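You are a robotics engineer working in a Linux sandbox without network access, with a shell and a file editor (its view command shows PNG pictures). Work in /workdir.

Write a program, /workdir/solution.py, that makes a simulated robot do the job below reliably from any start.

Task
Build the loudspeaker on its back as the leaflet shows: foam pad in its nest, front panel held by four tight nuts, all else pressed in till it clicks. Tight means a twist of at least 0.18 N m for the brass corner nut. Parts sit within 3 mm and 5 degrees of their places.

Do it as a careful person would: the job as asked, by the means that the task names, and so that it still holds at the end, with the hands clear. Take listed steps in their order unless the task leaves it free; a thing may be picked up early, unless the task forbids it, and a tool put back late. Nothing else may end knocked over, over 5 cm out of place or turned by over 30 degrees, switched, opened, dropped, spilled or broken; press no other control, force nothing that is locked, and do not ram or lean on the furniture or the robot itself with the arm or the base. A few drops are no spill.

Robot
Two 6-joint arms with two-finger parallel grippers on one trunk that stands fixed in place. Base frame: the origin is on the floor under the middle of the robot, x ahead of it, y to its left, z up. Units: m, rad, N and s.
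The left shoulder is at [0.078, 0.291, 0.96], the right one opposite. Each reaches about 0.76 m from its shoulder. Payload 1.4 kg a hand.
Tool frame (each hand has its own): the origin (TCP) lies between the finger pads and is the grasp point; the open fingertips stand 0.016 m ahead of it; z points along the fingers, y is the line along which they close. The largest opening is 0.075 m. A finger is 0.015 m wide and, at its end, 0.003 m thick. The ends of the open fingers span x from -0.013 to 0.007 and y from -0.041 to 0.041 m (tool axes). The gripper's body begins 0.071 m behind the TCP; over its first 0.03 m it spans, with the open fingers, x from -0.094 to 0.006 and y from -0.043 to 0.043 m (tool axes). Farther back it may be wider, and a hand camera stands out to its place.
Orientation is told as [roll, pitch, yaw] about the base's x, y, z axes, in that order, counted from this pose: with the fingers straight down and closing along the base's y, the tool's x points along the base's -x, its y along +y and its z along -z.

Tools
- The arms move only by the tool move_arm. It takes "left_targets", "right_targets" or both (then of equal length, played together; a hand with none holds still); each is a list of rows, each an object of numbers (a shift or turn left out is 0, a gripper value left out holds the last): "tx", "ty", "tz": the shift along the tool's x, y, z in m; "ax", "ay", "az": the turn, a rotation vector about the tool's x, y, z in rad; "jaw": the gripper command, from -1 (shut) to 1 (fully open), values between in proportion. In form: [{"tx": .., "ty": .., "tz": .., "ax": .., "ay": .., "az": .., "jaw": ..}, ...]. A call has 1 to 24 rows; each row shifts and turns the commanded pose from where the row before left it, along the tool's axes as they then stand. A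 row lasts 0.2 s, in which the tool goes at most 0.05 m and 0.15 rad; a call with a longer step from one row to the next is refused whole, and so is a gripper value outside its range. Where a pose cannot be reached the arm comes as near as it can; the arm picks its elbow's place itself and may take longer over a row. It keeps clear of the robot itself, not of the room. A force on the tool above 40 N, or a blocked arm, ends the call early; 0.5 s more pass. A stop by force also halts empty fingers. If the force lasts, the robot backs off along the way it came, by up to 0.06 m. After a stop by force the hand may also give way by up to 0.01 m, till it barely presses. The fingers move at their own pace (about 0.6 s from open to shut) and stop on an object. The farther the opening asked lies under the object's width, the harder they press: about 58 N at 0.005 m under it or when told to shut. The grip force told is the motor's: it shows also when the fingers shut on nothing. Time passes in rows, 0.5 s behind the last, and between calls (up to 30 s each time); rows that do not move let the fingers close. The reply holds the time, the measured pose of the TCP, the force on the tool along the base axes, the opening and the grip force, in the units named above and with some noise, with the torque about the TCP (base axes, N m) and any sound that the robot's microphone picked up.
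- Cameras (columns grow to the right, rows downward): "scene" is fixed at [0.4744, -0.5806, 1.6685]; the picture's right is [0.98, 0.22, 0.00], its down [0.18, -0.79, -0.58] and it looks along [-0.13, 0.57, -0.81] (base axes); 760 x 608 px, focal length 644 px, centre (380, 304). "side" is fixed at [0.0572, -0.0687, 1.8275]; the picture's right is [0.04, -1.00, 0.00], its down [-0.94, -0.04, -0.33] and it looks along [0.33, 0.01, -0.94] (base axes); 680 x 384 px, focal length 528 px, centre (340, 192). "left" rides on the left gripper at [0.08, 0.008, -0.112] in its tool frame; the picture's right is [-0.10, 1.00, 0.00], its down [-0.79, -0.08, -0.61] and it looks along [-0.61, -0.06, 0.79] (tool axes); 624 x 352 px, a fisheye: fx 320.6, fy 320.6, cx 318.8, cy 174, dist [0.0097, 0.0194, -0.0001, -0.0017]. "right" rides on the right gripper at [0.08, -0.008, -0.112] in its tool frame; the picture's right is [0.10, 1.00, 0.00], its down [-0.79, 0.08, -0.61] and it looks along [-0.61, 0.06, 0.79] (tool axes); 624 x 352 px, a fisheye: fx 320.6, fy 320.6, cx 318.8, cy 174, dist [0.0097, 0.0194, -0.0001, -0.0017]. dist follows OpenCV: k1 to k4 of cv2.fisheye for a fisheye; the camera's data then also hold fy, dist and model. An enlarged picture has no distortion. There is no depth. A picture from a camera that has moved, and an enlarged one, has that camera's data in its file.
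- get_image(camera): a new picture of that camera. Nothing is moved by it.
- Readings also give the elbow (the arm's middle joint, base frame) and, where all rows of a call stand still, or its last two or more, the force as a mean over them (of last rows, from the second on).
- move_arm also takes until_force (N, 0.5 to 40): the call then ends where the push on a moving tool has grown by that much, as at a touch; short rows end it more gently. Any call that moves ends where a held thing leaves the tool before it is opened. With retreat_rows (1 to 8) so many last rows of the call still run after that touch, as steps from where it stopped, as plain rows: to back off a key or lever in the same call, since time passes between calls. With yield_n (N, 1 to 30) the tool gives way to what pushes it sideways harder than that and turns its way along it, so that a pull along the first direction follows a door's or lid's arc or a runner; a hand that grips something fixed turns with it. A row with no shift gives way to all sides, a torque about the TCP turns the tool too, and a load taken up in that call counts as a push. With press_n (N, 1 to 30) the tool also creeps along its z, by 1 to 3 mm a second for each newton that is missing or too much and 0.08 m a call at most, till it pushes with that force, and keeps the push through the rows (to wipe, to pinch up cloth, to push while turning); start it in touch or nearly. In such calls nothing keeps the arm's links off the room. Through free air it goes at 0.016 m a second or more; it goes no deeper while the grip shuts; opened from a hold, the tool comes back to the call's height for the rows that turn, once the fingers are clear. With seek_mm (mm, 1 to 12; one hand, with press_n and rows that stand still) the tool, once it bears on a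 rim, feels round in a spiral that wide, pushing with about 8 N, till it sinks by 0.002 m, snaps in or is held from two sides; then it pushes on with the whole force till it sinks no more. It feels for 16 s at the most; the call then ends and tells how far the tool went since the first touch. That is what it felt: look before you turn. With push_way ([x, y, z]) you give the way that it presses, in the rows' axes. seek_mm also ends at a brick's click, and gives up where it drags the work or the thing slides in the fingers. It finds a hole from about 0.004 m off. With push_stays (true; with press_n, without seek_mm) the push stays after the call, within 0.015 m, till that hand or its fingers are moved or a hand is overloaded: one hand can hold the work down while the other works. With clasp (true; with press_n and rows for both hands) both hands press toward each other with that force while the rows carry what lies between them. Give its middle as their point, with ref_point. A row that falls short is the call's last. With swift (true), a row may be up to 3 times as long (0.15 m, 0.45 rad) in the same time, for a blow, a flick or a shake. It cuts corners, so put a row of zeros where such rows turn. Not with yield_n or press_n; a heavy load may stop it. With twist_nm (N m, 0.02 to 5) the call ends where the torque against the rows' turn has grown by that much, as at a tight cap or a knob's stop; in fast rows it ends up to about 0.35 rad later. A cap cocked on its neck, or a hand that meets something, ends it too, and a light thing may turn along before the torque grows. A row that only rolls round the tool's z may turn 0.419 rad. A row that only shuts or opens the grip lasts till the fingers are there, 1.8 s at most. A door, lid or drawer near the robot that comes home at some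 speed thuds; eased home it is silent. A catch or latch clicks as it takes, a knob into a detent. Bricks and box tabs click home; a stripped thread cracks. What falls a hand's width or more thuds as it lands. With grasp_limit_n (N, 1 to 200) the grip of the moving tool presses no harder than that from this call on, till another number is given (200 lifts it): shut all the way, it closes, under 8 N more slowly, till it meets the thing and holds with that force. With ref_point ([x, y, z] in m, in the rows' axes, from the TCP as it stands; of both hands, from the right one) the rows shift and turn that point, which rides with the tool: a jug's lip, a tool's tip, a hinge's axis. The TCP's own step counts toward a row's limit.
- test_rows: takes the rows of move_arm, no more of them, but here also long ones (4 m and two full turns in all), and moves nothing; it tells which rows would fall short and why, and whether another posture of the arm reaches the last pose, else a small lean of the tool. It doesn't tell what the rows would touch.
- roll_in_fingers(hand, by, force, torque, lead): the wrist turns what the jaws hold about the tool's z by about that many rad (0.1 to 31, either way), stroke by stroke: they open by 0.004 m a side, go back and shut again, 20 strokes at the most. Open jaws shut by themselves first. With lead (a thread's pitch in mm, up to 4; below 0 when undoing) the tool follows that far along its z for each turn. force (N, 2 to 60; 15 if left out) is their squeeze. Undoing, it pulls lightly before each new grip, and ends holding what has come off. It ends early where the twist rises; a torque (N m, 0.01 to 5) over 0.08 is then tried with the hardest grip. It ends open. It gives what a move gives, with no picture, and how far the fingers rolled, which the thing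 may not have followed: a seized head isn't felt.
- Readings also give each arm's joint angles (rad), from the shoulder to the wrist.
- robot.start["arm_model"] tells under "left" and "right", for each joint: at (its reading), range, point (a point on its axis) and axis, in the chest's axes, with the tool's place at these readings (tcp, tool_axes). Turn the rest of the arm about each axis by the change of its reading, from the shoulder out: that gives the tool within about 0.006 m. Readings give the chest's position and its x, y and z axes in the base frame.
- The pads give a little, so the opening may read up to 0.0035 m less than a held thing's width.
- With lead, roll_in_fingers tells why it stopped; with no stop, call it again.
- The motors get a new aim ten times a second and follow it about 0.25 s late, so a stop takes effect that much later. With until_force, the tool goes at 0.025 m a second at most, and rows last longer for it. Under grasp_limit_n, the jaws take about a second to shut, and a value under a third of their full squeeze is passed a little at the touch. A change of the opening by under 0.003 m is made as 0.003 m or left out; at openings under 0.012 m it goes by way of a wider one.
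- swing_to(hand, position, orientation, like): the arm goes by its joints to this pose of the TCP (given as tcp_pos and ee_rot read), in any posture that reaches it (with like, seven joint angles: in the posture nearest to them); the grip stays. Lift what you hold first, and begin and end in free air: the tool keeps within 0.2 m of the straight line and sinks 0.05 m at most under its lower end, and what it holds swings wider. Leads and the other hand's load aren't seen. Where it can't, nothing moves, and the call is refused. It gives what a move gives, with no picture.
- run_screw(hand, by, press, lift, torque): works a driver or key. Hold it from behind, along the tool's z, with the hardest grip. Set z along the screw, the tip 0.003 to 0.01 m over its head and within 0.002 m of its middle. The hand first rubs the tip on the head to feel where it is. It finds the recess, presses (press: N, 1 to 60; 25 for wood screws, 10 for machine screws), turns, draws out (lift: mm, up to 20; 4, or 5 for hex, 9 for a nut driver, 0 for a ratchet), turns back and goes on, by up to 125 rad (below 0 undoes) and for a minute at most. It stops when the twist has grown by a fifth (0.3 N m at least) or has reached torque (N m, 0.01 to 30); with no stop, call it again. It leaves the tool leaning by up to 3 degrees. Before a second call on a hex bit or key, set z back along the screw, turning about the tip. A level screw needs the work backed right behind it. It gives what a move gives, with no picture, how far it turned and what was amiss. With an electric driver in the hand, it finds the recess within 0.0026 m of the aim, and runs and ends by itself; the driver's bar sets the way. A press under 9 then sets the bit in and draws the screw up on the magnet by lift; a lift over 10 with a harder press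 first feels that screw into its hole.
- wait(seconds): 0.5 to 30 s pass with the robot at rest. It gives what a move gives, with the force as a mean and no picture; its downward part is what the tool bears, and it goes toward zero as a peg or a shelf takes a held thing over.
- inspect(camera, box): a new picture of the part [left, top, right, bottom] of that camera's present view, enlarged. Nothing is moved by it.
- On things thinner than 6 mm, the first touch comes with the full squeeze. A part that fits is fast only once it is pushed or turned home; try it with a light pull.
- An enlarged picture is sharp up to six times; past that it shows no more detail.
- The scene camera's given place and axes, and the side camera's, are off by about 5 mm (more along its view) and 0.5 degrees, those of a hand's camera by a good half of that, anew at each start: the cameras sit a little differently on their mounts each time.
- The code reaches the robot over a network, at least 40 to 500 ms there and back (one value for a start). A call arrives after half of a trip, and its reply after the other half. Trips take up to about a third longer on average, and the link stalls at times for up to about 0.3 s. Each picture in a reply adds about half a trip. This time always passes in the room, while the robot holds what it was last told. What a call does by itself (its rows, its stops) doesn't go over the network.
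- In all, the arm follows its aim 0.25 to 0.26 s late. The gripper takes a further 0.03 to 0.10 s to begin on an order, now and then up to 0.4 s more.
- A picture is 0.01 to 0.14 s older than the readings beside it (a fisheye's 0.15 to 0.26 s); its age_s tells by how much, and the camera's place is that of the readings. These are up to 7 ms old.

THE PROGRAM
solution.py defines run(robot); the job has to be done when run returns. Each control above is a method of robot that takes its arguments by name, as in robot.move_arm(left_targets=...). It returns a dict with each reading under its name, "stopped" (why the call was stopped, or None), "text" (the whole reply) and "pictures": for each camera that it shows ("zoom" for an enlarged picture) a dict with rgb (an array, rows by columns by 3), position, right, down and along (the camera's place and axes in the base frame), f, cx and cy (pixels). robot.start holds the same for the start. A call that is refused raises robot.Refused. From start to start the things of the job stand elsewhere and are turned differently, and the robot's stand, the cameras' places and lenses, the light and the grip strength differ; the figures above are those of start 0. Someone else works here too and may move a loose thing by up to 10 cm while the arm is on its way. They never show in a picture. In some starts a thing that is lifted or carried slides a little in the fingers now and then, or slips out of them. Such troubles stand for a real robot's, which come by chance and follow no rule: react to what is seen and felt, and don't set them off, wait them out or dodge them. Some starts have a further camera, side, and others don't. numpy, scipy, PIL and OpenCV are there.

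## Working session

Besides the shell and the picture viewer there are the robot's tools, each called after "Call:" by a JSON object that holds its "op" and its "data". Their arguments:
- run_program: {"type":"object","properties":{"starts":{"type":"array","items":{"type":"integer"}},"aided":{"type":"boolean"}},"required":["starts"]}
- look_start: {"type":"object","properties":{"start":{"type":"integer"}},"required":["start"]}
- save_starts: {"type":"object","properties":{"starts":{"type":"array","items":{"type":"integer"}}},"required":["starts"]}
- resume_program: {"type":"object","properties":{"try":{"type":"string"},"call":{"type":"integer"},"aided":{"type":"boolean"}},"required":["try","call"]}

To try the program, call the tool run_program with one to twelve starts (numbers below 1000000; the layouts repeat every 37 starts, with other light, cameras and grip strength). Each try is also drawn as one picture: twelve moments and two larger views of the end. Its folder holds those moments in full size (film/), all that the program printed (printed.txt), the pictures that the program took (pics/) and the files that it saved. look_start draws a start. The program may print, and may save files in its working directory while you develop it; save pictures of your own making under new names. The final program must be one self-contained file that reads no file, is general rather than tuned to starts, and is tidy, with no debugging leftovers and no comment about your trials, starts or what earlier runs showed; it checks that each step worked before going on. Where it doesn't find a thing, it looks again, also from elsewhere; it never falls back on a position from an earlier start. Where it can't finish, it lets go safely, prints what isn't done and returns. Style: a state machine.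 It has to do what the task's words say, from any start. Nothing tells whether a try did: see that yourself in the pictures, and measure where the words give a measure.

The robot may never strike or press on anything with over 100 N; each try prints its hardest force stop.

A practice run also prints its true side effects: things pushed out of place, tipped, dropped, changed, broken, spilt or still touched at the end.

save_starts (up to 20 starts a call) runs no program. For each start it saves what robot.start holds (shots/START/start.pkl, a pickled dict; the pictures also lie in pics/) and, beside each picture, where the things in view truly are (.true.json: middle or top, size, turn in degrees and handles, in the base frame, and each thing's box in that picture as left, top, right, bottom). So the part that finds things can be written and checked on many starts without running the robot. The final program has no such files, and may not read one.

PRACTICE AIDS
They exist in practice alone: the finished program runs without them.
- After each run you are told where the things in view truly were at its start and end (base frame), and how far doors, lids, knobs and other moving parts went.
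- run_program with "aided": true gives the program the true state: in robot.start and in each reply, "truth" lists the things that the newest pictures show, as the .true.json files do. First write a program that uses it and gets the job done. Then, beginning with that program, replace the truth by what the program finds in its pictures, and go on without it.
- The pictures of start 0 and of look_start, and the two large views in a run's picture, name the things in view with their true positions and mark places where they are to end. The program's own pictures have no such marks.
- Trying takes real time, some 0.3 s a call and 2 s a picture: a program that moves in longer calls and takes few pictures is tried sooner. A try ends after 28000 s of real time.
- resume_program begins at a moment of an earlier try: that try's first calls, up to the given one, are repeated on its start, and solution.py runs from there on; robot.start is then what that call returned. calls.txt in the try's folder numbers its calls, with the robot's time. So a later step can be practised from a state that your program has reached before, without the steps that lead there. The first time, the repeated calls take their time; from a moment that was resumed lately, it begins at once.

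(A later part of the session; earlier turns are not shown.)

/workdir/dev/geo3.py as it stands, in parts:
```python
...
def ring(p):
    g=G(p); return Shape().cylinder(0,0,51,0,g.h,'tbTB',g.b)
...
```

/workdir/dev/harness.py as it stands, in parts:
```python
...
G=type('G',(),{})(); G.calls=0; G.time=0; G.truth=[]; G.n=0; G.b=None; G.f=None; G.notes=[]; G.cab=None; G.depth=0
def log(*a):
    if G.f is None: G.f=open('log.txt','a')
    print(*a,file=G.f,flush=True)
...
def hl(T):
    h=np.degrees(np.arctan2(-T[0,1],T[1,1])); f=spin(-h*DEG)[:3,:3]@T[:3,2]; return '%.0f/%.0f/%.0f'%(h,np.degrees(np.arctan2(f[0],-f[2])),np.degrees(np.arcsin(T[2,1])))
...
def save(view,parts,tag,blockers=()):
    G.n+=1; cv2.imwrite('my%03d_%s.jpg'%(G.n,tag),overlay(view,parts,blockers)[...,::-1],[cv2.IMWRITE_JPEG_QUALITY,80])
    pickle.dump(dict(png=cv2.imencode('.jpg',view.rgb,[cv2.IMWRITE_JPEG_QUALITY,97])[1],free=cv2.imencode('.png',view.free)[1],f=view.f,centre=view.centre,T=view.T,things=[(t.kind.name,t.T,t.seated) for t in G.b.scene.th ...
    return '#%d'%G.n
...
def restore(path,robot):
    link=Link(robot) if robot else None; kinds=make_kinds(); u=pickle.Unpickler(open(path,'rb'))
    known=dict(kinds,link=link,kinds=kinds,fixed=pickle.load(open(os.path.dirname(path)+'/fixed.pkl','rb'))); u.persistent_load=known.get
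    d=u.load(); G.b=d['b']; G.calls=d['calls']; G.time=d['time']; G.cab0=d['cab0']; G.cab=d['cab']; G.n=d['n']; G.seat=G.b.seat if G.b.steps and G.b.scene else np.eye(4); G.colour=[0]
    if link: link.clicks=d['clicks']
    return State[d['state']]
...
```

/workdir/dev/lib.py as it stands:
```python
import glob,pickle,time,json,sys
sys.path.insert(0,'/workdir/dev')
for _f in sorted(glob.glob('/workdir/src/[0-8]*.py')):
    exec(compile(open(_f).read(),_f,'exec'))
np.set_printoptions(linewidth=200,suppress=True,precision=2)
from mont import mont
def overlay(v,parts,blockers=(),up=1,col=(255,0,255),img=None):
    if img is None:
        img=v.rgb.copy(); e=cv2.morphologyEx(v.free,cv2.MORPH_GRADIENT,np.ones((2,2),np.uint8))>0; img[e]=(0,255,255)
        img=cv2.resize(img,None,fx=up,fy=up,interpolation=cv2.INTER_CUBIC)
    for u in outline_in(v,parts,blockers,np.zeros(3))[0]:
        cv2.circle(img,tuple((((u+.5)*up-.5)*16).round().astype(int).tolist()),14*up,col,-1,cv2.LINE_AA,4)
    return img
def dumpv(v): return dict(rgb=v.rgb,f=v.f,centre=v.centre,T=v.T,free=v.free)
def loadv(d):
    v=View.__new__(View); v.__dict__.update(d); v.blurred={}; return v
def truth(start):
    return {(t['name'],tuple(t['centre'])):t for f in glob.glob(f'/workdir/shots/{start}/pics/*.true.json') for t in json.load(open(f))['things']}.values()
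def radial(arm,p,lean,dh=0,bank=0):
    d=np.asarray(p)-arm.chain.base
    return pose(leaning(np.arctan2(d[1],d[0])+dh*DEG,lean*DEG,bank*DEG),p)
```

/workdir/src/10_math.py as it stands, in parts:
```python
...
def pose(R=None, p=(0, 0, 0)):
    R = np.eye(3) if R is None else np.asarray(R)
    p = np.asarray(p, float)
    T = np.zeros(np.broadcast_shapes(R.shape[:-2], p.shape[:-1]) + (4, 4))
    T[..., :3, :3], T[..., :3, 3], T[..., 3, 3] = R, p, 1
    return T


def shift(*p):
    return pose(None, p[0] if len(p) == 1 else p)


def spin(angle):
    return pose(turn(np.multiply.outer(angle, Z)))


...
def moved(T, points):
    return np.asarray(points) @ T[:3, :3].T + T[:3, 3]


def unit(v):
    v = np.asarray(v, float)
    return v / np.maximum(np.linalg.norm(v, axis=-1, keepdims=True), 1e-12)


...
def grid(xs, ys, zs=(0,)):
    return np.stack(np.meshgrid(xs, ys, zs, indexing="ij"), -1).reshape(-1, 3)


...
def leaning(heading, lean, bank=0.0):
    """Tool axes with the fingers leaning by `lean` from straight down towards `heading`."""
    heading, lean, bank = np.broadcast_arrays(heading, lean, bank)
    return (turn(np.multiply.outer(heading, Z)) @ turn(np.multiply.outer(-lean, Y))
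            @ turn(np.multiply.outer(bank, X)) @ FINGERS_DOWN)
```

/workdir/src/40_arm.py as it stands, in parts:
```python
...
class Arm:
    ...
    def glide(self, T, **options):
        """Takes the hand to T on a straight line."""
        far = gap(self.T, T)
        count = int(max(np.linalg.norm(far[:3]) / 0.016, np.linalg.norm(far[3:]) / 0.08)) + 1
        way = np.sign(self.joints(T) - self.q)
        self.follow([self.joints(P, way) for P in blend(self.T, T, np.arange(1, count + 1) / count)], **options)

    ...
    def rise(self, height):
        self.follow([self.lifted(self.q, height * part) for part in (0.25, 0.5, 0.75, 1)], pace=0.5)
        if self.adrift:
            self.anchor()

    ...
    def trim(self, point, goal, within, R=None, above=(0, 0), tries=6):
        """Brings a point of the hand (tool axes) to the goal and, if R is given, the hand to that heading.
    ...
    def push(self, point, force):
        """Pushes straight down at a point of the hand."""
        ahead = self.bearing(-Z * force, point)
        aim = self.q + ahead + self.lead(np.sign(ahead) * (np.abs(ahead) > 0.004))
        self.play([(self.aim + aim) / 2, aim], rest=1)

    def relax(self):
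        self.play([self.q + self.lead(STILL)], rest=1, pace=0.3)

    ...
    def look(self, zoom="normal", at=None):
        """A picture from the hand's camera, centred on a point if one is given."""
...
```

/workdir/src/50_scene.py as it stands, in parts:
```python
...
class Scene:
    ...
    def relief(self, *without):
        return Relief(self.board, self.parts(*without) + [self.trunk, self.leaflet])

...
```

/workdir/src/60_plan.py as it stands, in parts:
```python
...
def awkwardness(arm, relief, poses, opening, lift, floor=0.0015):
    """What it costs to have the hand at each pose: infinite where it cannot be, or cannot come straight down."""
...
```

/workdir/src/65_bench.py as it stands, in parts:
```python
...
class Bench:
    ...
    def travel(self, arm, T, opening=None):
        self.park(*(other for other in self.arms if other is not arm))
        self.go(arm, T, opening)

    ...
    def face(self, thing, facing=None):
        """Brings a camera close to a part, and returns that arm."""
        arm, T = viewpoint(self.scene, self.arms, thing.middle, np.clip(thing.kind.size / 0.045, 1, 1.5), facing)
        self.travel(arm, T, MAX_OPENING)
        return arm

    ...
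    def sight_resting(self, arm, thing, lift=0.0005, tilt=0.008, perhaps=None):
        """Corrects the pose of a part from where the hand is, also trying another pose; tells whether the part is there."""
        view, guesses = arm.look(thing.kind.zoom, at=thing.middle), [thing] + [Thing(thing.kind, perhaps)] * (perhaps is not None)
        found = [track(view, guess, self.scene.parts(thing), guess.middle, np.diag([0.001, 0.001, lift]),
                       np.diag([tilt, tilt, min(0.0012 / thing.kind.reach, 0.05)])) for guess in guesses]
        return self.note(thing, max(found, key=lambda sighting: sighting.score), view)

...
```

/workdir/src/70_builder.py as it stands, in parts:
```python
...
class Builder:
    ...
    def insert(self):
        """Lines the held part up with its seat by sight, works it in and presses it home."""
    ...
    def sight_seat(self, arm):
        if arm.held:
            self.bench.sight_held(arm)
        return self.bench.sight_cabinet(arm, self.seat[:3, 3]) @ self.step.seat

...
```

```bash
cd /workdir && grep -n "^CHECK ring\|^INSERT ring" runs/028_start{7,8,9}/log.txt | head -30 | tr '\n' ';'; cat > solution.py <<'E'
import sys,os; sys.path.insert(0,'/workdir/dev')
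import harness
from harness import *
def run(robot):
    restore('/workdir/runs/028_start8/ck0324.pkl',robot); G.state='CHECK'
    b=G.b; bench=b.bench; S=b.scene; ring=b.thing; link=bench.link
    arm=bench.face(ring,unit(np.array([-.3,1,.25]))); seat=b.sight_seat(arm); bench.sight_resting(arm,ring,lift=.003,tilt=.03)
    v=arm.look('close',at=moved(ring.T,[0,.05,0])); cv2.imwrite('side.png',v.rgb[...,::-1])
    def press(point,opening,heads,leans=(0,5,10,15,20)):
        R=leaning(*(grid(heads,leans)[:,:2].T*DEG)); poses=pose(R,point-R@FINGERTIP); relief=S.relief(ring)
        costs=[awkwardness(a,relief,poses,opening,.02) for a in bench.arms]
        arm,cost=min(zip(bench.arms,costs),key=lambda o:o[1].min()); T=poses[cost.argmin()]; log('PRESS',arm.side,hl(T),cost.min())
        if not np.isfinite(cost.min()): return
        before=ring.T
        bench.travel(arm,shift(0,0,.015)@T,opening); bench.sight_resting(arm,ring); T=shift((ring.T-before)[:3,3])@T
        arm.glide(shift(0,0,.004)@T,pace=.3); arm.trim(FINGERTIP,moved(T,FINGERTIP),.0008,above=(.002,.004),tries=3)
        arm.glide(shift(0,0,-.001)@T,pace=.15,free=False); c=link.clicks
        try:
            for f in (5,12,20,26,31):
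                arm.push(FINGERTIP,f)
                if link.clicks>c: break
            v=arm.look('normal',at=ring.middle); save(v,[ring.part],'pressed'); log([t for t in G.truth if 'ring' in t['name']][0])
        except Stopped: pass
        arm.relax(); arm.rise(.03)
        return link.clicks>c
    top=ring.T[2,3]+.009
    for a in (0,180,90,270):
        p=ring.T[:3,3]+spin(a*DEG)[:3,:3]@[.0465,0,.009]
        if press(p,0,range(0,360,10)): return
    for a in (0,180):
        p=ring.T[:3,3]+spin(a*DEG)[:3,:3]@[.022,0,.009]
        if press(p,.075,(a,),(0,)): return
E
```

```text
runs/028_start7/log.txt:286:INSERT ring c395 t768;runs/028_start7/log.txt:302:CHECK ring c415 t800;runs/028_start7/log.txt:314:CHECK ring c435 t837;runs/028_start7/log.txt:326:CHECK ring c454 t868;runs/028_start7/log.txt:338:CHECK ring c472 t901;runs/028_start7/log.txt:348:INSERT ring c484 t926;runs/028_start7/log.txt:364:CHECK ring c504 t958;runs/028_start7/log.txt:376:CHECK ring c523 t992;runs/028_start7/log.txt:388:CHECK ring c543 t1029;runs/028_start7/log.txt:400:CHECK ring c561 t1066;runs/028_start7/log.txt:410:INSERT ring c573 t1091;runs/028_start7/log.txt:427:CHECK ring c595 t1126;runs/028_start7/log.txt:439:CHECK ring c615 t1163;runs/028_start7/log.txt:451:CHECK ring c633 t1192;runs/028_start7/log.txt:463:CHECK ring c653 t1229;runs/028_start7/log.txt:473:INSERT ring c665 t1254;runs/028_start7/log.txt:490:CHECK ring c691 t1296;runs/028_start7/log.txt:502:CHECK ring c712 t1338;runs/028_start7/log.txt:514:CHECK ring c732 t1379;runs/028_start7/log.txt:526:CHECK ring c753 t1421;runs/028_start7/log.txt:536:INSERT ring c766 t1448;runs/028_start7/log.txt:553:CHECK ring c791 t1488;runs/028_start7/log.txt:565:CHECK ring c812 t1530;runs/028_start7/log.txt:577:CHECK ring c833 t1572;runs/028_start7/log.txt:589:CHECK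 ring c854 t1614;runs/028_start7/log.txt:599:INSERT ring c867 t1640;runs/028_start7/log.txt:615:CHECK ring c888 t1674;runs/028_start7/log.txt:627:CHECK ring c907 t1713;runs/028_start7/log.txt:639:CHECK ring c928 t1755;runs/028_start7/log.txt:651:CHECK ring c949 t1797;
```

Call:
{"op": "resume_program", "data": {"try": "028_start8", "call": 324, "aided": true}}

```text
start 8: the program ran to its end; ended at 812 s after 84 calls; force stops 0; side effects: none; picture: runs/029_start8/film.png
truly, at the start (base frame, m): yellow foam pad middle [0.501, 0.419, 0.784], turned -90.0 degrees; cream front panel middle [0.426, 0.272, 0.789], turned -90.0 degrees; green crossover board middle [0.304, 0.428, 0.785], turned 158.0 degrees; blue capacitor middle [0.398, 0.459, 0.779], turned -73.0 degrees; brass corner nut middle [0.321, -0.036, 0.776], turned -90.0 degrees; brass corner nut middle [0.321, -0.094, 0.776], turned -90.0 degrees; brass corner nut middle [0.321, -0.152, 0.776], turned -90.0 degrees; brass corner nut middle [0.292, -0.211, 0.776], turned -135.0 degrees; woofer middle [0.506, -0.066, 0.803], turned -90.0 degrees; silver trim ring middle [0.506, -0.206, 0.775], turned -90.0 degrees; tweeter middle [0.461, -0.284, 0.786], turned 11.0 degrees; grey port tube middle [0.393, -0.243, 0.785], turned -91.0 degrees; grey port tube middle [0.355, -0.075, 0.785], turned 96.0 degrees; speaker cabinet middle [0.426, 0.094, 0.823], turned -90.0 degrees; speaker work board middle [0.426, 0.094, 0.773], turned -90.0 degrees
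truly, at the end (base frame, m): yellow foam pad middle [0.501, 0.419, 0.784], turned -90.0 degrees; cream front panel middle [0.425, 0.094, 0.86], turned -90.0 degrees; green crossover board middle [0.304, 0.428, 0.785], turned 158.0 degrees; blue capacitor middle [0.4, 0.459, 0.779], turned -4.0 degrees; brass corner nut middle [0.321, -0.036, 0.776], turned -90.0 degrees; brass corner nut middle [0.321, -0.094, 0.776], turned -90.0 degrees; brass corner nut middle [0.321, -0.152, 0.776], turned -90.0 degrees; brass corner nut middle [0.292, -0.211, 0.776], turned -135.0 degrees; woofer middle [0.389, 0.094, 0.856], turned -75.0 degrees; silver trim ring middle [0.389, 0.094, 0.873], turned -27.0 degrees; tweeter middle [0.495, 0.094, 0.865], turned 85.0 degrees; grey port tube middle [0.462, 0.138, 0.855], turned 68.0 degrees; grey port tube middle [0.462, 0.05, 0.855], turned -112.0 degrees; speaker cabinet middle [0.426, 0.094, 0.823], turned -90.0 degrees; speaker work board middle [0.426, 0.094, 0.773], turned -90.0 degrees; loudspeaker leaflet middle [0.689, 0.016, 0.893], turned -90.0 degrees
truly, parts that move: lighter trigger slides from 0 (shut) to 3 (open) mm: -0 at the start, -0 to -0 on the way, -0 at the end
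```

```bash
cd /workdir && cut -c1-200 runs/029_start8/log.txt; cat runs/029_start8/printed.txt
```

```text
   cabinet 0.62/476 [-0.3 -0.8 -0.2] [-1.2 2.8 -0.6] total [-0.7 -0.9 -0.0] #53
   see ring l -75/34/-0 0.79 moved [-2.2 1.0 -0.9] 0.1deg tilt 0 err [-0.3 0.9 2.2] y-26 t0 at [-37.0 -1.0 103.5] #54
PRESS left -130/0/0 0.5541360783163768
   see ring l -130/0/0 0.74 moved [-0.8 0.9 0.4] 0.4deg tilt 0 err [0.5 0.1 1.8] y-26 t0 at [-37.0 -1.0 103.5] #55
   trim -130/1/0 [0.2 1.4 4.3] -> [0.8 -0.8 4.1] 2 calls
   push 5 [45.6 1.1 9.1] [0.9 0.7 6.7]
   push 12 [45.1 0.7 7.7] [ 2.9 -1.5 16.7]
   push 20 [42.5 2.0 4.5] [ 1.4 -0.5 21.9]
   push 26 [41.4 2.7 -0.4] [ 1.7 -0.9 28.1]
   push 31 [41.3 2.5 -1.5] [ 2.2  0.6 33.4]
{'name': 'silver trim ring', 'centre': [0.389, 0.094, 0.874], 'size': [0.102, 0.102, 0.009], 'yaw': -25.0, 'tilt': 2, 'foot_top_z': [0.868, 0.88]}
PRESS left -130/0/0 0.4555895575698603
   see ring l -130/0/0 0.80 moved [1.0 0.1 0.2] 0.1deg tilt 0 err [-0.6 1.0 1.6] y-24 t0 at [-37.0 0.0 103.5] #57
   trim -129/1/0 [-0.1 1.8 2.7] -> [0.1 -0.6 2.4] 2 calls
   push 5 [-46.3 1.2 9.4] [ 0.1 -0.6  6.2]
   push 12 [-47.3 1.8 8.2] [ 0.   0.6 14.3]
   push 20 [-47.9 2.5 6.5] [-0.2  0.2 21.8]
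   push 26 [-49.7 3.7 1.5] [ 1.4  0.  26.7]
   push 31 [-49.7 3.0 0.7] [ 1.9 -0.1 32.1]
{'name': 'silver trim ring', 'centre': [0.389, 0.094, 0.874], 'size': [0.102, 0.102, 0.009], 'yaw': -25.0, 'tilt': 2, 'foot_top_z': [0.868, 0.881]}
PRESS left -120/0/0 0.45744024542772405
   see ring l -120/-0/-0 0.81 moved [-0.3 -0.1 0.2] 0.2deg tilt 0 err [-0.3 1.1 1.4] y-25 t0 at [-37.0 0.0 103.5] #59
   trim -119/1/-0 [1.1 1.0 3.2] -> [0.1 -0.7 2.7] 2 calls
   push 5 [0.7 46.4 9.2] [0.2 0.7 6.9]
   push 12 [-0.1 46.6 8.0] [ 2.  -0.8 14.3]
   push 20 [-1.9 47.9 5.4] [ 0.6 -0.1 22.1]
   push 26 [-3.2 48.4 1.2] [ 0.9 -1.3 27.3]
   push 31 [-2.8 47.7 0.2] [ 0.4  1.5 32.4]
{'name': 'silver trim ring', 'centre': [0.389, 0.094, 0.874], 'size': [0.102, 0.102, 0.009], 'yaw': -26.0, 'tilt': 1, 'foot_top_z': [0.868, 0.879]}
PRESS left -140/0/0 0.49544346008344214
   see ring l -140/0/0 0.79 moved [0.7 1.6 0.0] 0.0deg tilt 0 err [-1.0 -0.5 1.4] y-26 t0 at [-37.0 0.0 103.5] #61
   trim -140/-1/0 [-2.3 0.1 2.2] -> [0.9 -0.3 3.7] 2 calls
   push 5 [-1.5 -46.9 9.1] [ 1.8 -1.   7.1]
   push 12 [-3.0 -46.7 7.5] [ 1.3  0.3 13.1]
   push 20 [-4.8 -45.9 5.3] [ 0.7  1.  22.1]
   push 26 [-6.6 -44.9 1.0] [ 1.6 -0.4 27.2]
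   push 31 [-7.0 -45.1 -1.1] [ 1.3 -1.6 30.9]
{'name': 'silver trim ring', 'centre': [0.389, 0.094, 0.874], 'size': [0.102, 0.102, 0.009], 'yaw': -27.0, 'tilt': 2, 'foot_top_z': [0.868, 0.881]}
PRESS left -0/0/0 0.672245041927729
   see ring l -1/0/-0 0.84 moved [-1.2 -0.5 -0.0] 0.1deg tilt 0 err [0.1 0.0 1.4] y-27 t0 at [-37.0 0.0 103.5] #63
   trim -0/0/-0 [0.3 -0.3 6.0] -> [0.9 -0.0 4.0] 2 calls
   push 5 [21.2 -0.8 10.3] [-0.1  0.   6.1]
   push 12 [21.2 -0.6 8.5] [ 0.1 -0.2 14.1]
      ! 405 heard: snap
   push 20 [21.3 -1.0 6.7] [ 1.3 -1.9 22.2]
{'name': 'silver trim ring', 'centre': [0.389, 0.094, 0.873], 'size': [0.102, 0.102, 0.009], 'yaw': -27.0, 'tilt': 0, 'foot_top_z': [0.868, 0.877]}
```

View /workdir/runs/029_start8/side.png

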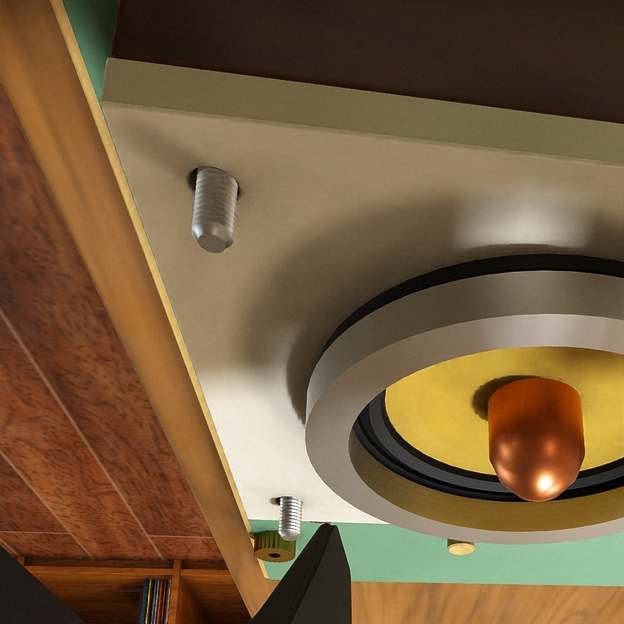

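```bash
cd /workdir; dev/lg 028_start5 '^PICK nut' 100 | cut -c1-130
```

```text
PICK nut c91 t155
see nut r -30/0/0 0.57 moved [0.3 -0.5 0.1] 0.0deg tilt 0 err [0.3 2.0 -0.1] y-90 t0 #10
trim -30/0/0 [-0.4 0.9 -0.4] -> [-0.4 0.9 -0.4] 0 calls
jaw 0 -> 20.7
see nut r -30/0/0 0.42 moved [-0.2 0 0] 0.2deg tilt 0 err [0.5 2.0 0.9] y-100 t1 #11
INSERT nut c100 t167
held 0.41 [0.2 0 0.4 0.0 7.1 0] w 20.7 err [1.5 0.7 2.3] y80 t1 #12
cabinet 0.73/213 [-0.6 -1.2 0.2] [-0.6 0.3 -1.4] total [-2.0 -0.2 -4.4] #13
held 0.38 [0 0.2 -0.3 -0.9 -0.2 0.0] w 20.7 err [-0.2 2.1 1.6] y81 t0 #14
cabinet 0.74/184 [0.8 -1.0 0.2] [-1.2 0.8 -3.4] total [-1.0 -1.6 -7.8] #15
trim 151/0/0 [-2.0 -0.5 4.2] -> [0.3 0.5 5.1] 2 calls
lower [-1.2 -0.6 8.6]
rub [0.9 0.4 8.6] d0.4 -> [-0.5 0.0 5.9] Fz 0.6
in [-0.5 0.0 5.9]
jaw 44 -> 44.7
SCREW nut c115 t188
cabinet 0.70/216 [1.2 1.1 -0.3] [-0.1 -3.7 5.2] total [0.3 0.0 -2.6] #16
stroke left [   0.    0.   55.  -50. -155.]
nut 0.50 height 7.5 err [-0.6 0.6 -0.5] y81 t0 at [-97.0 -57.0 105.5] #17
back 55/0/0 [-2.5 -3.2 9.3] w 20.9 F [ 1.3 -1.8  0. ] Mz 01
turn 0.15 -152/0/0 [3.0 2.4 8.7] w 20.9 F [ 1.8 -2.1  1.8] Mz 0.02
back 55/0/0 [-1.2 -0.6 8.9] w 22.1 F [ 1.2 -2.  -0.4] Mz 04
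turn 0.15 -152/0/0 [0.8 1.8 8.2] w 22.1 F [ 1.4 -1.5  1.8] Mz 0.08
back 55/0/1 [-2.2 -1.5 8.8] w 22.1 F [ 1.7 -2.3  0.7] Mz 06
turn 0.15 -153/1/0 [0.6 1.4 7.9] w 20.9 F [ 0.4 -0.5  2.9] Mz 0.05
back 55/0/0 [-1.4 -1.0 8.2] w 22.1 F [ 1.8 -2.5  1.2] Mz 0.0
turn 0.15 -153/0/0 [0.8 1.0 7.5] w 22.1 F [ 0.6 -3.   1.9] Mz 0.03
SCREW nut c130 t245
cabinet 0.80/97 [-0.7 0.7 0.3] [0.7 0.0 -3.8] total [-0.2 0.4 -6.4] #18
nut 0.41 height 3.4 err [-1.0 0.8 1.6] y-26 t0 at [-97.0 -57.0 103.5] #19
back 55/0/0 [-1.8 -2.7 6.2] w 22.1 F [ 3.2 -2.1 -0.2] Mz 01
turn 0.15 -154/1/0 [0.7 1.9 5.7] w 20.9 F [ 1.6 -2.4  0.6] Mz 0.04
back 55/0/1 [-1.1 0.6 5.6] w 22.3 F [ 2.6 -2.4  0.6] Mz 03
turn 0.15 -152/1/0 [0.6 2.3 5.4] w 22.1 F [ 0.9 -1.9  0.5] Mz 0.07
back 55/-1/0 [-2.4 -1.4 5.6] w 22.3 F [ 2.1 -1.8  1.2] Mz 05
turn 0.15 -152/1/-1 [-0.1 2.7 5.8] w 20.9 F [ 1.  -0.9  1.9] Mz 0.06
back 55/0/1 [-1.2 1.0 5.4] w 22.3 F [ 1.2 -1.2  0.6] Mz 0.0
turn 0.15 -153/1/0 [1.2 2.8 5.6] w 22.1 F [ 1.3 -1.2  1.9] Mz 0.03
SCREW nut c141 t292
cabinet 0.80/93 [-0.6 2.0 -0.3] [0.5 0.5 -2.2] total [-0.7 2.2 -8.6] #20
nut 0.36 height 1.1 err [-1.3 0.8 1.9] y-117 t0 at [-98.0 -55.0 101.5] #21
back 55/0/0 [0.6 0.4 6.2] w 22.1 F [ 1.4 -1.2  1. ] Mz 06
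turn 0.15 -153/1/0 [-3.3 -2.3 6.0] w 20.7 F [ 0.7 -0.6  0.7] Mz 0.05
back 55/0/0 [1.5 0.9 6.2] w 22.1 F [ 0.8 -1.   0.9] Mz 0.01
turn 0.15 -153/1/0 [-2.2 -1.5 6.1] w 22.0 F [ 1.9 -1.6  1.8] Mz 0.06
back 55/0/0 [2.0 2.3 5.8] w 22.1 F [ 2.1 -1.   1.6] Mz 06
! 149 stopped in row 14 (left hand): TQ
turn 0.15 -91/2/0 [0.2 -7.4 6.0] w 21.6 F [-2.1  0.8 -0.4] Mz 04
TIGHTEN nut c152 t327
cabinet 0.71/221 [-0.6 0 -0.5] [-1.8 -3.6 -4.4] total [-0.7 1.6 -13.0] #22
nut 0.38 height 1.4 err [-1.1 1.0 -0.4] y78 t0 at [-98.0 -56.0 99.5] #23
trim -28/0/0 [-2.2 0.7 -1.8] -> [-1.6 0.8 -1.4] 3 calls
jaw 0 -> 20.9
! 164 stopped in row 20 (left hand): TQ
turn 0.33 -63/-1/-1 [-0.8 2.3 6.0] w 20.4 F [-1.8  0.3  2.3] Mz 0.05
trim -28/0/0 [-0.2 -0.9 0.3] -> [-0.2 -0.9 0.3] 0 calls
jaw 0 -> 21.4
turn 0.33 -67/0/0 [0.3 -2.6 8.5] w 20.4 F [ 1.3 -2.8  1.6] Mz 0.75
SCREW nut c173 t367
cabinet 0.70/218 [-0.9 0.7 -0.2] [-3.0 -3.0 -3.1] total [-1.1 1.8 -16.1] #24
nut 0.45 height 1.4 err [-0.5 1.5 -0.4] y49 t0 at [-98.0 -55.0 99.5] #25
back 55/0/0 [-2.4 -2.6 7.7] w 22.4 F [ 1.9 -2.7  0.3] Mz 0.0
! 178 stopped in row 11 (left hand): the held thing left the tool
turn 0.15 -77/3/0 [4.9 -13.0 6.6] w 15.0 F [-0.7 -0.4  0.1] Mz 05
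TIGHTEN nut c181 t382
cabinet 0.70/214 [-1.4 1.5 -0.4] [-2.3 -3.1 -10.9] total [-1.7 2.0 -26.9] #26
nut 0.39 height 1.2 err [-0.3 1.2 -0.2] y49 t0 at [-98.0 -55.0 99.5] #27
trim -28/0/0 [-1.0 -1.5 0.4] -> [-0.4 -0.7 0.8] 1 calls
jaw 0 -> 21.1
turn 0.33 -67/0/0 [0.6 -0.3 8.4] w 20.3 F [ 1.7 -4.2  1.5] Mz 0.64
SCREW nut c193 t403
cabinet 0.69/217 [-0.8 3.1 -0.7] [-2.1 -4.0 -11.9] total [-1.5 3.7 -38.9] #28
nut 0.45 height 2.0 err [-0.8 1.3 -1.0] y48 t0 at [-99.0 -53.0 99.5] #29
back 55/0/0 [-1.0 -0.8 8.5] w 22.3 F [ 2.2 -2.5  0. ] Mz 0.0
! 198 stopped in row 11 (left hand): the held thing left the tool
turn 0.15 -72/3/0 [6.1 -12.5 7.1] w 16.5 F [-0.4 -1.  -0.3] Mz 01
TIGHTEN nut c201 t418
cabinet 0.70/229 [-1.1 1.2 -0.6] [-2.2 -3.6 -8.5] total [-1.9 3.9 -47.4] #30
nut 0.43 height 1.4 err [0 1.3 -0.4] y47 t0 at [-99.0 -52.0 99.5] #31
trim -28/0/0 [-0.2 0.7 -1.2] -> [-0.2 0.7 -1.2] 0 calls
jaw 0 -> 21.0
! 210 stopped in row 5 (left hand): TQ
turn 0.33 -29/-1/0 [-0.4 1.0 6.1] w 21.1 F [ 0.5  0.4 -0.6] Mz 0.0
trim -28/0/0 [-1.1 0.1 -0.8] -> [-1.1 0.1 -0.8] 0 calls
jaw 0 -> 21.1
turn 0.33 -68/0/0 [0.4 -1.9 7.2] w 20.2 F [ 2.  -3.9  1. ] Mz 0.68
SCREW nut c219 t446
cabinet 0.69/223 [-1.4 1.6 -0.8] [-2.8 -2.2 -6.8] total [-2.7 4.6 -54.2] #32
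nut 0.42 height 1.5 err [0.1 1.9 -0.5] y46 t0 at [-100.0 -51.0 99.5] #33
back 55/0/0 [-1.9 -2.1 8.4] w 22.3 F [ 2.4 -1.5  0. ] Mz 01
! 224 stopped in row 12 (left hand): the held thing left the tool
turn 0.15 -83/3/0 [4.6 -14.1 6.9] w 16.4 F [-0.5  0.1  0.5] Mz 04
TIGHTEN nut c227 t462
cabinet 0.70/224 [-0.5 1.2 -0.7] [-2.2 -2.1 -6.7] total [-2.6 4.9 -60.9] #34
nut 0.38 height 1.5 err [0.5 1.0 -0.5] y46 t0 at [-100.0 -51.0 99.5] #35
trim -28/0/1 [-0.7 -1.7 -1.3] -> [0.5 0.2 -1.3] 3 calls
jaw 0 -> 21.0
turn 0.33 -68/1/0 [1.3 -1.8 6.9] w 20.2 F [ 1.8 -4.4  1.2] Mz 0.53
SCREW nut c241 t485
cabinet 0.71/217 [0.7 2.0 -0.3] [-2.3 -4.4 -7.5] total [-1.1 5.9 -68.4] #36
```

```bash
cd /workdir && grep -n "turn 0.33" runs/028_start{3,4,5}/log.txt | cut -c10-190 | head -50; grep -n "stopped in row" runs/028_start5/log.txt | head -3 | cut -c1-330
```

```text
start3/log.txt:181:   turn 0.33 -81/1/-0 [-0.3 -2.6 6.4] w 20.2 F [ 1.5 -2.8  1.4] Mz 0.28 lag [8.7 -26.2 11.8 1.6 -1.7 -47.0]
start3/log.txt:193:   turn 0.33 -77/0/-1 [-0.6 -0.1 8.8] w 20.8 F [ 1.2 -2.   1.5] Mz 0.8 lag [17.5 -33.6 23.4 -13.0 -6.0 -109.2]
start3/log.txt:205:   turn 0.33 -77/1/0 [0.6 -2.3 8.6] w 20.5 F [ 0.6 -3.2  0.6] Mz 0.81 lag [12.8 -29.6 17.0 -0.8 12.1 -109.6]
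start3/log.txt:218:   turn 0.33 -78/0/-1 [-0.3 -0.3 7.5] w 20.4 F [0.  0.  1.1] Mz 0.13 lag [-0.0 -2.7 -4.6 1.6 -0.7 1.2]
start3/log.txt:221:   turn 0.33 -78/1/-0 [0.3 -1.6 7.4] w 20.3 F [ 2.6 -3.1  1.1] Mz 0.7 lag [14.6 -34.3 17.6 -7.1 -1.5 -91.6]
start3/log.txt:233:   turn 0.33 -79/1/-0 [0.6 -1.0 8.1] w 20.3 F [ 1.6 -3.2  0.6] Mz 0.67 lag [15.4 -31.5 16.5 -7.9 -4.3 -79.3]
start3/log.txt:245:   turn 0.33 -80/1/-0 [0.1 -1.0 8.4] w 20.2 F [ 1.5 -2.3  0.3] Mz 0.48 lag [11.4 -31.8 17.6 -5.5 -7.7 -63.8]
start3/log.txt:257:   turn 0.33 -81/0/-0 [-0.1 -0.7 8.6] w 20.2 F [ 0.9 -3.2  1.5] Mz 0.33 lag [9.9 -29.3 17.3 -7.2 14.4 -48.6]
start3/log.txt:269:   turn 0.33 -82/0/-0 [0.6 -1.3 6.6] w 20.3 F [ 1.6 -3.6  0.2] Mz 0.15 lag [11.4 -39.2 29.2 -14.5 -1.0 -37.9]
start3/log.txt:281:   turn 0.33 -82/0/-0 [0.4 -0.2 8.6] w 20.4 F [ 2.5 -2.8  1.2] Mz 0.09 lag [9.9 -31.5 21.4 -12.8 -3.8 -31.9]
start3/log.txt:293:   turn 0.33 -82/0/-0 [-0.2 -0.7 8.5] w 20.5 F [ 2.2 -2.5  1.1] Mz 0.1 lag [9.4 -29.5 20.8 -15.2 -3.5 -29.2]
start3/log.txt:305:   turn 0.33 -83/1/-0 [-0.1 -0.0 8.6] w 20.5 F [ 1.8 -3.   0.4] Mz 0.03 lag [8.3 -22.2 5.8 0.3 -5.3 -21.8]
start3/log.txt:317:   turn 0.33 -82/0/-0 [0.5 -0.5 7.3] w 20.8 F [ 2.7 -2.7  0.1] Mz 0.05 lag [10.3 -31.1 20.3 -12.4 -2.5 -25.5]
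start3/log.txt:329:   turn 0.33 -83/-0/-0 [0.7 2.5 8.4] w 21.1 F [ 2.  -1.2  0. ] Mz 0.1 lag [12.0 -32.6 20.9 -20.1 -10.2 -27.1]
start3/log.txt:342:   turn 0.33 -52/-1/-0 [0.2 3.9 6.2] w 20.8 F [1.5 1.4 0.1] Mz 0.09 lag [-0.0 -3.6 -2.1 -1.1 -0.0 1.1]
start3/log.txt:345:   turn 0.33 -80/0/0 [1.8 2.7 8.3] w 21.8 F [ 2.2 -2.7  0.8] Mz 0.4 lag [13.2 -29.8 14.4 -12.6 8.8 -67.2]
start3/log.txt:357:   turn 0.33 -78/1/-0 [0.7 -0.8 7.9] w 20.5 F [ 0.8 -0.8  0.6] Mz 0.77 lag [18.3 -29.1 16.6 -5.1 -3.0 -94.5]
start3/log.txt:375:   turn 0.33 -78/1/-0 [1.0 -0.2 8.7] w 20.4 F [ 3.1 -2.8  0.7] Mz 0.75 lag [17.9 -26.8 16.8 -7.9 -9.1 -91.2]
start3/log.txt:387:   turn 0.33 -82/-0/1 [5.2 4.5 9.7] w 20.4 F [ 2.9 -1.5  0.5] Mz 0.17 lag [19.0 -28.3 14.0 -12.6 -24.6 -25.3]
start3/log.txt:399:   turn 0.33 -78/1/-0 [1.5 0.6 6.0] w 21.1 F [ 2.5 -2.6  0.1] Mz 0.8 lag [20.6 -28.6 16.8 -5.1 -4.8 -98.9]
start4/log.txt:123:   turn 0.33 -78/0/-0 [-0.2 -1.8 6.2] w 20.3 F [ 0.1 -1.3  2.7] Mz 0.09 lag [0.1 -1.3 -2.5 1.2 0.6 1.1]
start4/log.txt:126:   turn 0.33 -83/-1/-0 [-1.7 1.8 7.1] w 20.5 F [ 1.8 -2.4  1.2] Mz -0.1 lag [6.8 -29.4 23.3 -30.1 -5.7 -14.9]
start4/log.txt:139:   turn 0.33 -53/-2/-0 [-3.7 7.9 7.2] w 20.5 F [ 0.3  0.4 -2.3] Mz 0.04 lag [-0.4 -4.7 -0.4 -0.7 0.4 0.8]
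start4/log.txt:143:   turn 0.33 -53/0/0 [2.7 0.5 7.7] w 20.3 F [-1.2 -0.2 -0.3] Mz 0.0 lag [-0.7 -4.6 -2.2 0.2 0.3 0.6]
start4/log.txt:218:   turn 0.33 -50/0/-0 [-0.6 -0.5 5.4] w 21.3 F [ 2.9 -2.9  0.6] Mz 0.05 lag [6.2 -29.2 15.3 -11.5 -4.2 -23.8]
start4/log.txt:232:   turn 0.33 -47/0/-0 [-0.5 -1.6 6.9] w 21.6 F [ 1.9 -1.8  2.6] Mz 0.54 lag [12.0 -30.4 21.1 -11.3 -4.8 -77.6]
start4/log.txt:244:   turn 0.33 -47/1/0 [1.7 -2.6 6.5] w 21.6 F [ 3.4 -2.8  1.3] Mz 0.62 lag [7.3 -24.3 9.0 8.7 16.2 -78.7]
start4/log.txt:257:   turn 0.33 -41/1/-0 [2.1 -1.5 6.0] w 20.5 F [-1.1  0.  -0.3] Mz 0.11 lag [-0.4 -5.4 -0.8 -2.5 -0.6 1.0]
start4/log.txt:261:   turn 0.33 -42/1/-0 [1.7 -1.3 8.6] w 20.5 F [0.2 0.7 0.3] Mz 0.04 lag [-0.4 -5.2 -1.6 -1.5 -0.6 2.3]
start4/log.txt:390:   turn 0.33 -44/0/-0 [1.0 -1.6 8.2] w 20.3 F [-0.5 -0.5 -2.4] Mz 0.01 lag [-0.7 -1.9 -5.7 0.4 0.6 -0.3]
start4/log.txt:394:   turn 0.33 -47/0/0 [0.7 -1.7 7.8] w 20.3 F [ 1.3 -0.1  2.9] Mz 0.12 lag [-0.5 -2.1 -4.3 -0.1 0.5 0.3]
start4/log.txt:477:   turn 0.33 25/-0/0 [-3.5 -1.5 11.0] w 20.3 F [-1.8  0.9 -0.7] Mz 0.02 lag [-2.4 -7.1 -8.6 1.1 6.4 2.4]
start4/log.txt:480:   turn 0.33 21/1/0 [2.1 -0.3 7.0] w 20.3 F [-0.3  0.8 -2.8] Mz 0.67 lag [-18.8 -26.8 14.4 -4.4 12.1 82.0]
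start4/log.txt:492:   turn 0.33 18/0/1 [-2.5 0.9 6.7] w 21.1 F [2.2 3.9 0.5] Mz 0.02 lag [-17.3 -32.4 11.5 -16.8 21.5 27.2]
start4/log.txt:504:   turn 0.33 17/-0/-0 [-2.6 -4.0 6.8] w 20.8 F [3.5 3.  0.7] Mz -0.03 lag [-11.1 -31.5 4.9 -29.6 20.3 17.0]
start4/log.txt:516:   turn 0.33 19/0/0 [0.1 -1.4 6.9] w 21.6 F [ 1.3  1.1 -0.6] Mz 0.24 lag [-13.9 -33.7 13.3 -16.8 14.7 47.4]
start4/log.txt:529:   turn 0.33 21/2/0 [7.5 -0.5 8.6] w 0.0 F [-1.  -0.6 -0.1] Mz -0.02 lag [-2.1 -7.5 1.1 -2.6 3.6 0.7]
start5/log.txt:113:   turn 0.33 -63/-1/-1 [-0.8 2.3 6.0] w 20.4 F [-1.8  0.3  2.3] Mz 0.05 lag [-0.5 -2.0 -2.8 -0.1 -1.4 -0.8]
start5/log.txt:116:   turn 0.33 -67/0/-0 [0.3 -2.6 8.5] w 20.4 F [ 1.3 -2.8  1.6] Mz 0.75 lag [10.0 -35.6 34.0 -17.7 14.6 -99.0]
start5/log.txt:128:   turn 0.33 -67/0/-0 [0.6 -0.3 8.4] w 20.3 F [ 1.7 -4.2  1.5] Mz 0.64 lag [13.3 -32.6 21.2 -10.1 -4.9 -88.2]
start5/log.txt:141:   turn 0.33 -29/-1/0 [-0.4 1.0 6.1] w 21.1 F [ 0.5  0.4 -0.6] Mz 0.0 lag [-0.9 -4.7 1.0 -2.8 -0.6 -0.7]
start5/log.txt:144:   turn 0.33 -68/0/0 [0.4 -1.9 7.2] w 20.2 F [ 2.  -3.9  1. ] Mz 0.68 lag [8.4 -31.8 26.3 -10.0 14.1 -86.3]
start5/log.txt:156:   turn 0.33 -68/1/0 [1.3 -1.8 6.9] w 20.2 F [ 1.8 -4.4  1.2] Mz 0.53 lag [9.0 -33.2 26.2 -9.2 16.0 -73.3]
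start5/log.txt:169:   turn 0.33 -28/-1/0 [-0.0 0.4 7.1] w 20.9 F [ 0.5  0.1 -0.8] Mz 0.08 lag [-1.1 -4.1 -1.1 -2.9 -0.3 -0.2]
start5/log.txt:172:   turn 0.33 -71/-0/-0 [1.8 2.2 6.6] w 21.1 F [ 1.9 -0.3  0.4] Mz 0.04 lag [11.3 -27.2 19.6 -19.6 -11.1 -23.4]
start5/log.txt:193:   turn 0.33 -70/-2/-0 [-2.0 8.9 8.1] w 21.3 F [2.1 0.1 2.5] Mz 0.09 lag [12.1 -24.9 13.9 -40.2 -16.7 -28.3]
start5/log.txt:232:   turn 0.33 -70/-2/-0 [-1.9 10.7 9.3] w 21.6 F [ 2.7 -0.3  0.5] Mz 0.24 lag [16.1 -29.1 7.3 -38.1 -18.4 -38.0]
start5/log.txt:245:   turn 0.33 -42/0/-0 [1.4 -1.4 6.8] w 20.3 F [ 0.4 -0.8 -0.1] Mz 0.06 lag [-0.8 -4.7 -7.0 1.8 0.4 1.4]
start5/log.txt:248:   turn 0.33 -70/-1/0 [0.3 2.6 7.2] w 21.7 F [ 2.9 -1.9  0.8] Mz 0.29 lag [11.5 -33.0 15.7 -16.2 6.7 -41.2]
start5/log.txt:287:   turn 0.33 -69/-0/-0 [0.6 2.1 8.7] w 21.7 F [ 2.5 -0.9  0.5] Mz 0.35 lag [13.9 -32.7 19.1 -19.2 -11.8 -58.8]
105:      ! 149 stopped in row 14 (left hand): the torque grew by the amount asked; the commanded pose is now the measured one
112:      ! 164 stopped in row 20 (left hand): the torque grew by the amount asked; the commanded pose is now the measured one
121:      ! 178 stopped in row 11 (left hand): the held thing left the tool; the commanded pose is now the measured one
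```

```bash
cd /workdir && grep -c crack runs/028_start{3,4,5}/log.txt; grep -h heard runs/028_start{3,4,5}/log.txt | cut -c1-100 | head -5; sed -n 172,308p runs/028_start3/log.txt | grep -v "trim\|jaw\|back\|^SCREW\|^TIGHT" | cut -c1-150 | sed 's/stopped in row//; s/the commanded.*//; s/lag.*//' | head -60
```

```text
runs/028_start3/log.txt:0
runs/028_start4/log.txt:0
runs/028_start5/log.txt:0
      ! 81 heard: thud
   turn 0.19 -165/1/0 [-4.1 -2.5 7.0] w 22.1 F [ 0.1 -3.3  0.2] Mz 0.01 
      ! 237  10 (left hand): the held thing left the tool; 
   turn 0.19 -66/1/-1 [2.5 -6.9 6.1] w 16.1 F [0.5 0.4 0.4] Mz -0.03 
   cabinet 0.64/179 [-4.8 6.7 1.3] [-2.1 11.4 -42.5] total [-1.1 8.7 -63.2] #35
   nut 0.39 height 0.6 err [-0.0 -1.8 0.4] y-2 t0 at [-100.0 -51.0 99.5] #36
   turn 0.33 -81/1/-0 [-0.3 -2.6 6.4] w 20.2 F [ 1.5 -2.8  1.4] Mz 0.28 
   cabinet 0.63/188 [0.5 1.9 0.6] [-1.8 8.8 -8.5] total [-1.0 9.5 -71.7] #37
   nut 0.49 height 0.9 err [0.3 -2.5 0.1] y-13 t0 at [-101.0 -51.0 99.5] #38
      ! 254  10 (left hand): the held thing left the tool; 
   turn 0.19 -68/4/0 [8.1 -13.0 8.5] w 14.7 F [0.2 0.2 0.2] Mz -0.04 
   cabinet 0.63/185 [-0.4 2.3 0.9] [-1.6 9.0 -10.6] total [-1.8 10.6 -82.3] #39
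   nut 0.50 height 0.6 err [0.5 -1.6 0.4] y-14 t0 at [-101.0 -49.0 99.5] #40
   turn 0.33 -77/0/-1 [-0.6 -0.1 8.8] w 20.8 F [ 1.2 -2.   1.5] Mz 0.8 
   cabinet 0.66/212 [1.1 0.8 1.0] [-2.7 11.7 -216.4] total [6.1 -11.7 -298.8] #41
   nut 0.51 height -0.1 err [0.6 -2.3 1.1] y-49 t0 at [-109.0 -27.0 99.5] #42
      ! 271  17 (left hand): the held thing left the tool; 
   turn 0.19 -157/4/0 [-16.3 -10.8 5.0] w 14.8 F [-0.6 -0.4 -0.9] Mz -0.01 
   cabinet 0.62/215 [0.6 0.1 0.9] [-1.4 9.0 -6.5] total [6.1 -12.4 -305.3] #43
   nut 0.54 height -0.0 err [0.8 -1.4 1.0] y-49 t0 at [-109.0 -26.0 99.5] #44
   turn 0.33 -77/1/0 [0.6 -2.3 8.6] w 20.5 F [ 0.6 -3.2  0.6] Mz 0.81 
   cabinet 0.62/216 [1.3 0.4 1.1] [-2.1 8.3 0.2] total [6.6 -12.2 -305.2] #45
   nut 0.43 height 0.5 err [0.3 -1.6 0.5] y-50 t0 at [-109.0 -26.0 99.5] #46
      ! 290  12 (left hand): the held thing left the tool; 
   turn 0.19 -100/3/1 [0.7 -16.1 6.8] w 14.7 F [ 0.1  0.3 -0.1] Mz -0.04 
   cabinet 0.60/207 [1.2 1.3 0.8] [-1.1 9.6 -1.2] total [6.9 -11.1 -306.4] #47
   nut 0.53 height 0.2 err [-0.0 -1.8 0.8] y-50 t0 at [-109.0 -25.0 99.5] #48
      ! 302  22 (left hand): the torque grew by the amount asked; 
   turn 0.33 -78/0/-1 [-0.3 -0.3 7.5] w 20.4 F [0.  0.  1.1] Mz 0.13 
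   turn 0.33 -78/1/-0 [0.3 -1.6 7.4] w 20.3 F [ 2.6 -3.1  1.1] Mz 0.7 
   cabinet 0.62/211 [1.1 2.3 0.7] [-1.3 9.6 -10.6] total [7.3 -10.1 -317.0] #49
   nut 0.53 height -0.3 err [-0.2 -2.0 1.3] y-53 t0 at [-110.0 -24.0 99.5] #50
      ! 317  9 (left hand): the held thing left the tool; 
   turn 0.19 -56/3/0 [8.7 -9.9 7.7] w 16.3 F [-0.7  0.2  0.1] Mz 0.04 
   cabinet 0.60/198 [-0.0 0.9 0.6] [-1.3 9.0 -11.0] total [6.7 -10.5 -328.0] #51
   nut 0.54 height -0.0 err [0.7 -0.7 1.0] y-53 t0 at [-110.0 -23.0 99.5] #52
   turn 0.33 -79/1/-0 [0.6 -1.0 8.1] w 20.3 F [ 1.6 -3.2  0.6] Mz 0.67 
   cabinet 0.62/208 [1.7 2.3 0.8] [-0.8 8.6 -6.7] total [7.7 -9.0 -334.7] #53
   nut 0.47 height -0.3 err [-0.2 -2.0 1.3] y-55 t0 at [-110.0 -23.0 99.5] #54
      ! 335  10 (left hand): the held thing left the tool; 
   turn 0.19 -67/4/1 [10.0 -12.9 7.2] w 14.7 F [-0.6  0.  -0.5] Mz -0.04 
   cabinet 0.62/216 [0.1 1.8 0.8] [-1.0 9.1 -6.7] total [7.1 -8.0 -341.4] #55
   nut 0.46 height -0.2 err [-0.4 -1.7 1.2] y-55 t0 at [-111.0 -22.0 99.5] #56
   turn 0.33 -80/1/-0 [0.1 -1.0 8.4] w 20.2 F [ 1.5 -2.3  0.3] Mz 0.48 
   cabinet 0.60/202 [1.3 1.6 0.7] [-0.4 8.6 -9.4] total [7.8 -7.5 -350.8] #57
   nut 0.47 height -0.2 err [0.1 -1.2 1.2] y-56 t0 at [-110.0 -20.0 99.5] #58
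      ! 352  10 (left hand): the held thing left the tool; 
   turn 0.19 -77/4/0 [5.3 -14.9 8.6] w 14.4 F [0.  0.4 0. ] Mz -0.01 
   cabinet 0.64/215 [0.6 0.7 0.9] [-0.3 9.1 -2.6] total [7.6 -7.1 -353.5] #59
   nut 0.48 height 0.1 err [0.3 -1.9 0.9] y-56 t0 at [-110.0 -20.0 99.5] #60
   turn 0.33 -81/0/-0 [-0.1 -0.7 8.6] w 20.2 F [ 0.9 -3.2  1.5] Mz 0.33 
   cabinet 0.63/217 [1.1 1.6 0.8] [-0.1 8.9 -8.4] total [8.0 -6.4 -361.9] #61
   nut 0.46 height -0.2 err [0.1 -1.6 1.2] y-58 t0 at [-111.0 -19.0 99.5] #62
      ! 369  10 (left hand): the held thing left the tool; 
   turn 0.19 -68/4/0 [9.3 -12.9 7.6] w 14.0 F [ 0.2 -0.2  0.3] Mz -0.02 
   cabinet 0.60/204 [0.5 1.3 0.7] [-0.6 8.5 -6.9] total [7.9 -6.0 -368.8] #63
   nut 0.45 height -0.2 err [0.3 -1.8 1.2] y-58 t0 at [-111.0 -19.0 99.5] #64
   turn 0.33 -82/0/-0 [0.6 -1.3 6.6] w 20.3 F [ 1.6 -3.6  0.2] Mz 0.15 
   cabinet 0.60/193 [1.4 1.3 0.6] [-0.6 7.1 -9.9] total [8.8 -5.8 -378.8] #65
   nut 0.48 height -0.5 err [-0.5 -1.1 1.5] y-60 t0 at [-111.0 -17.0 99.5] #66
      ! 386  10 (left hand): the held thing left the tool; 
```

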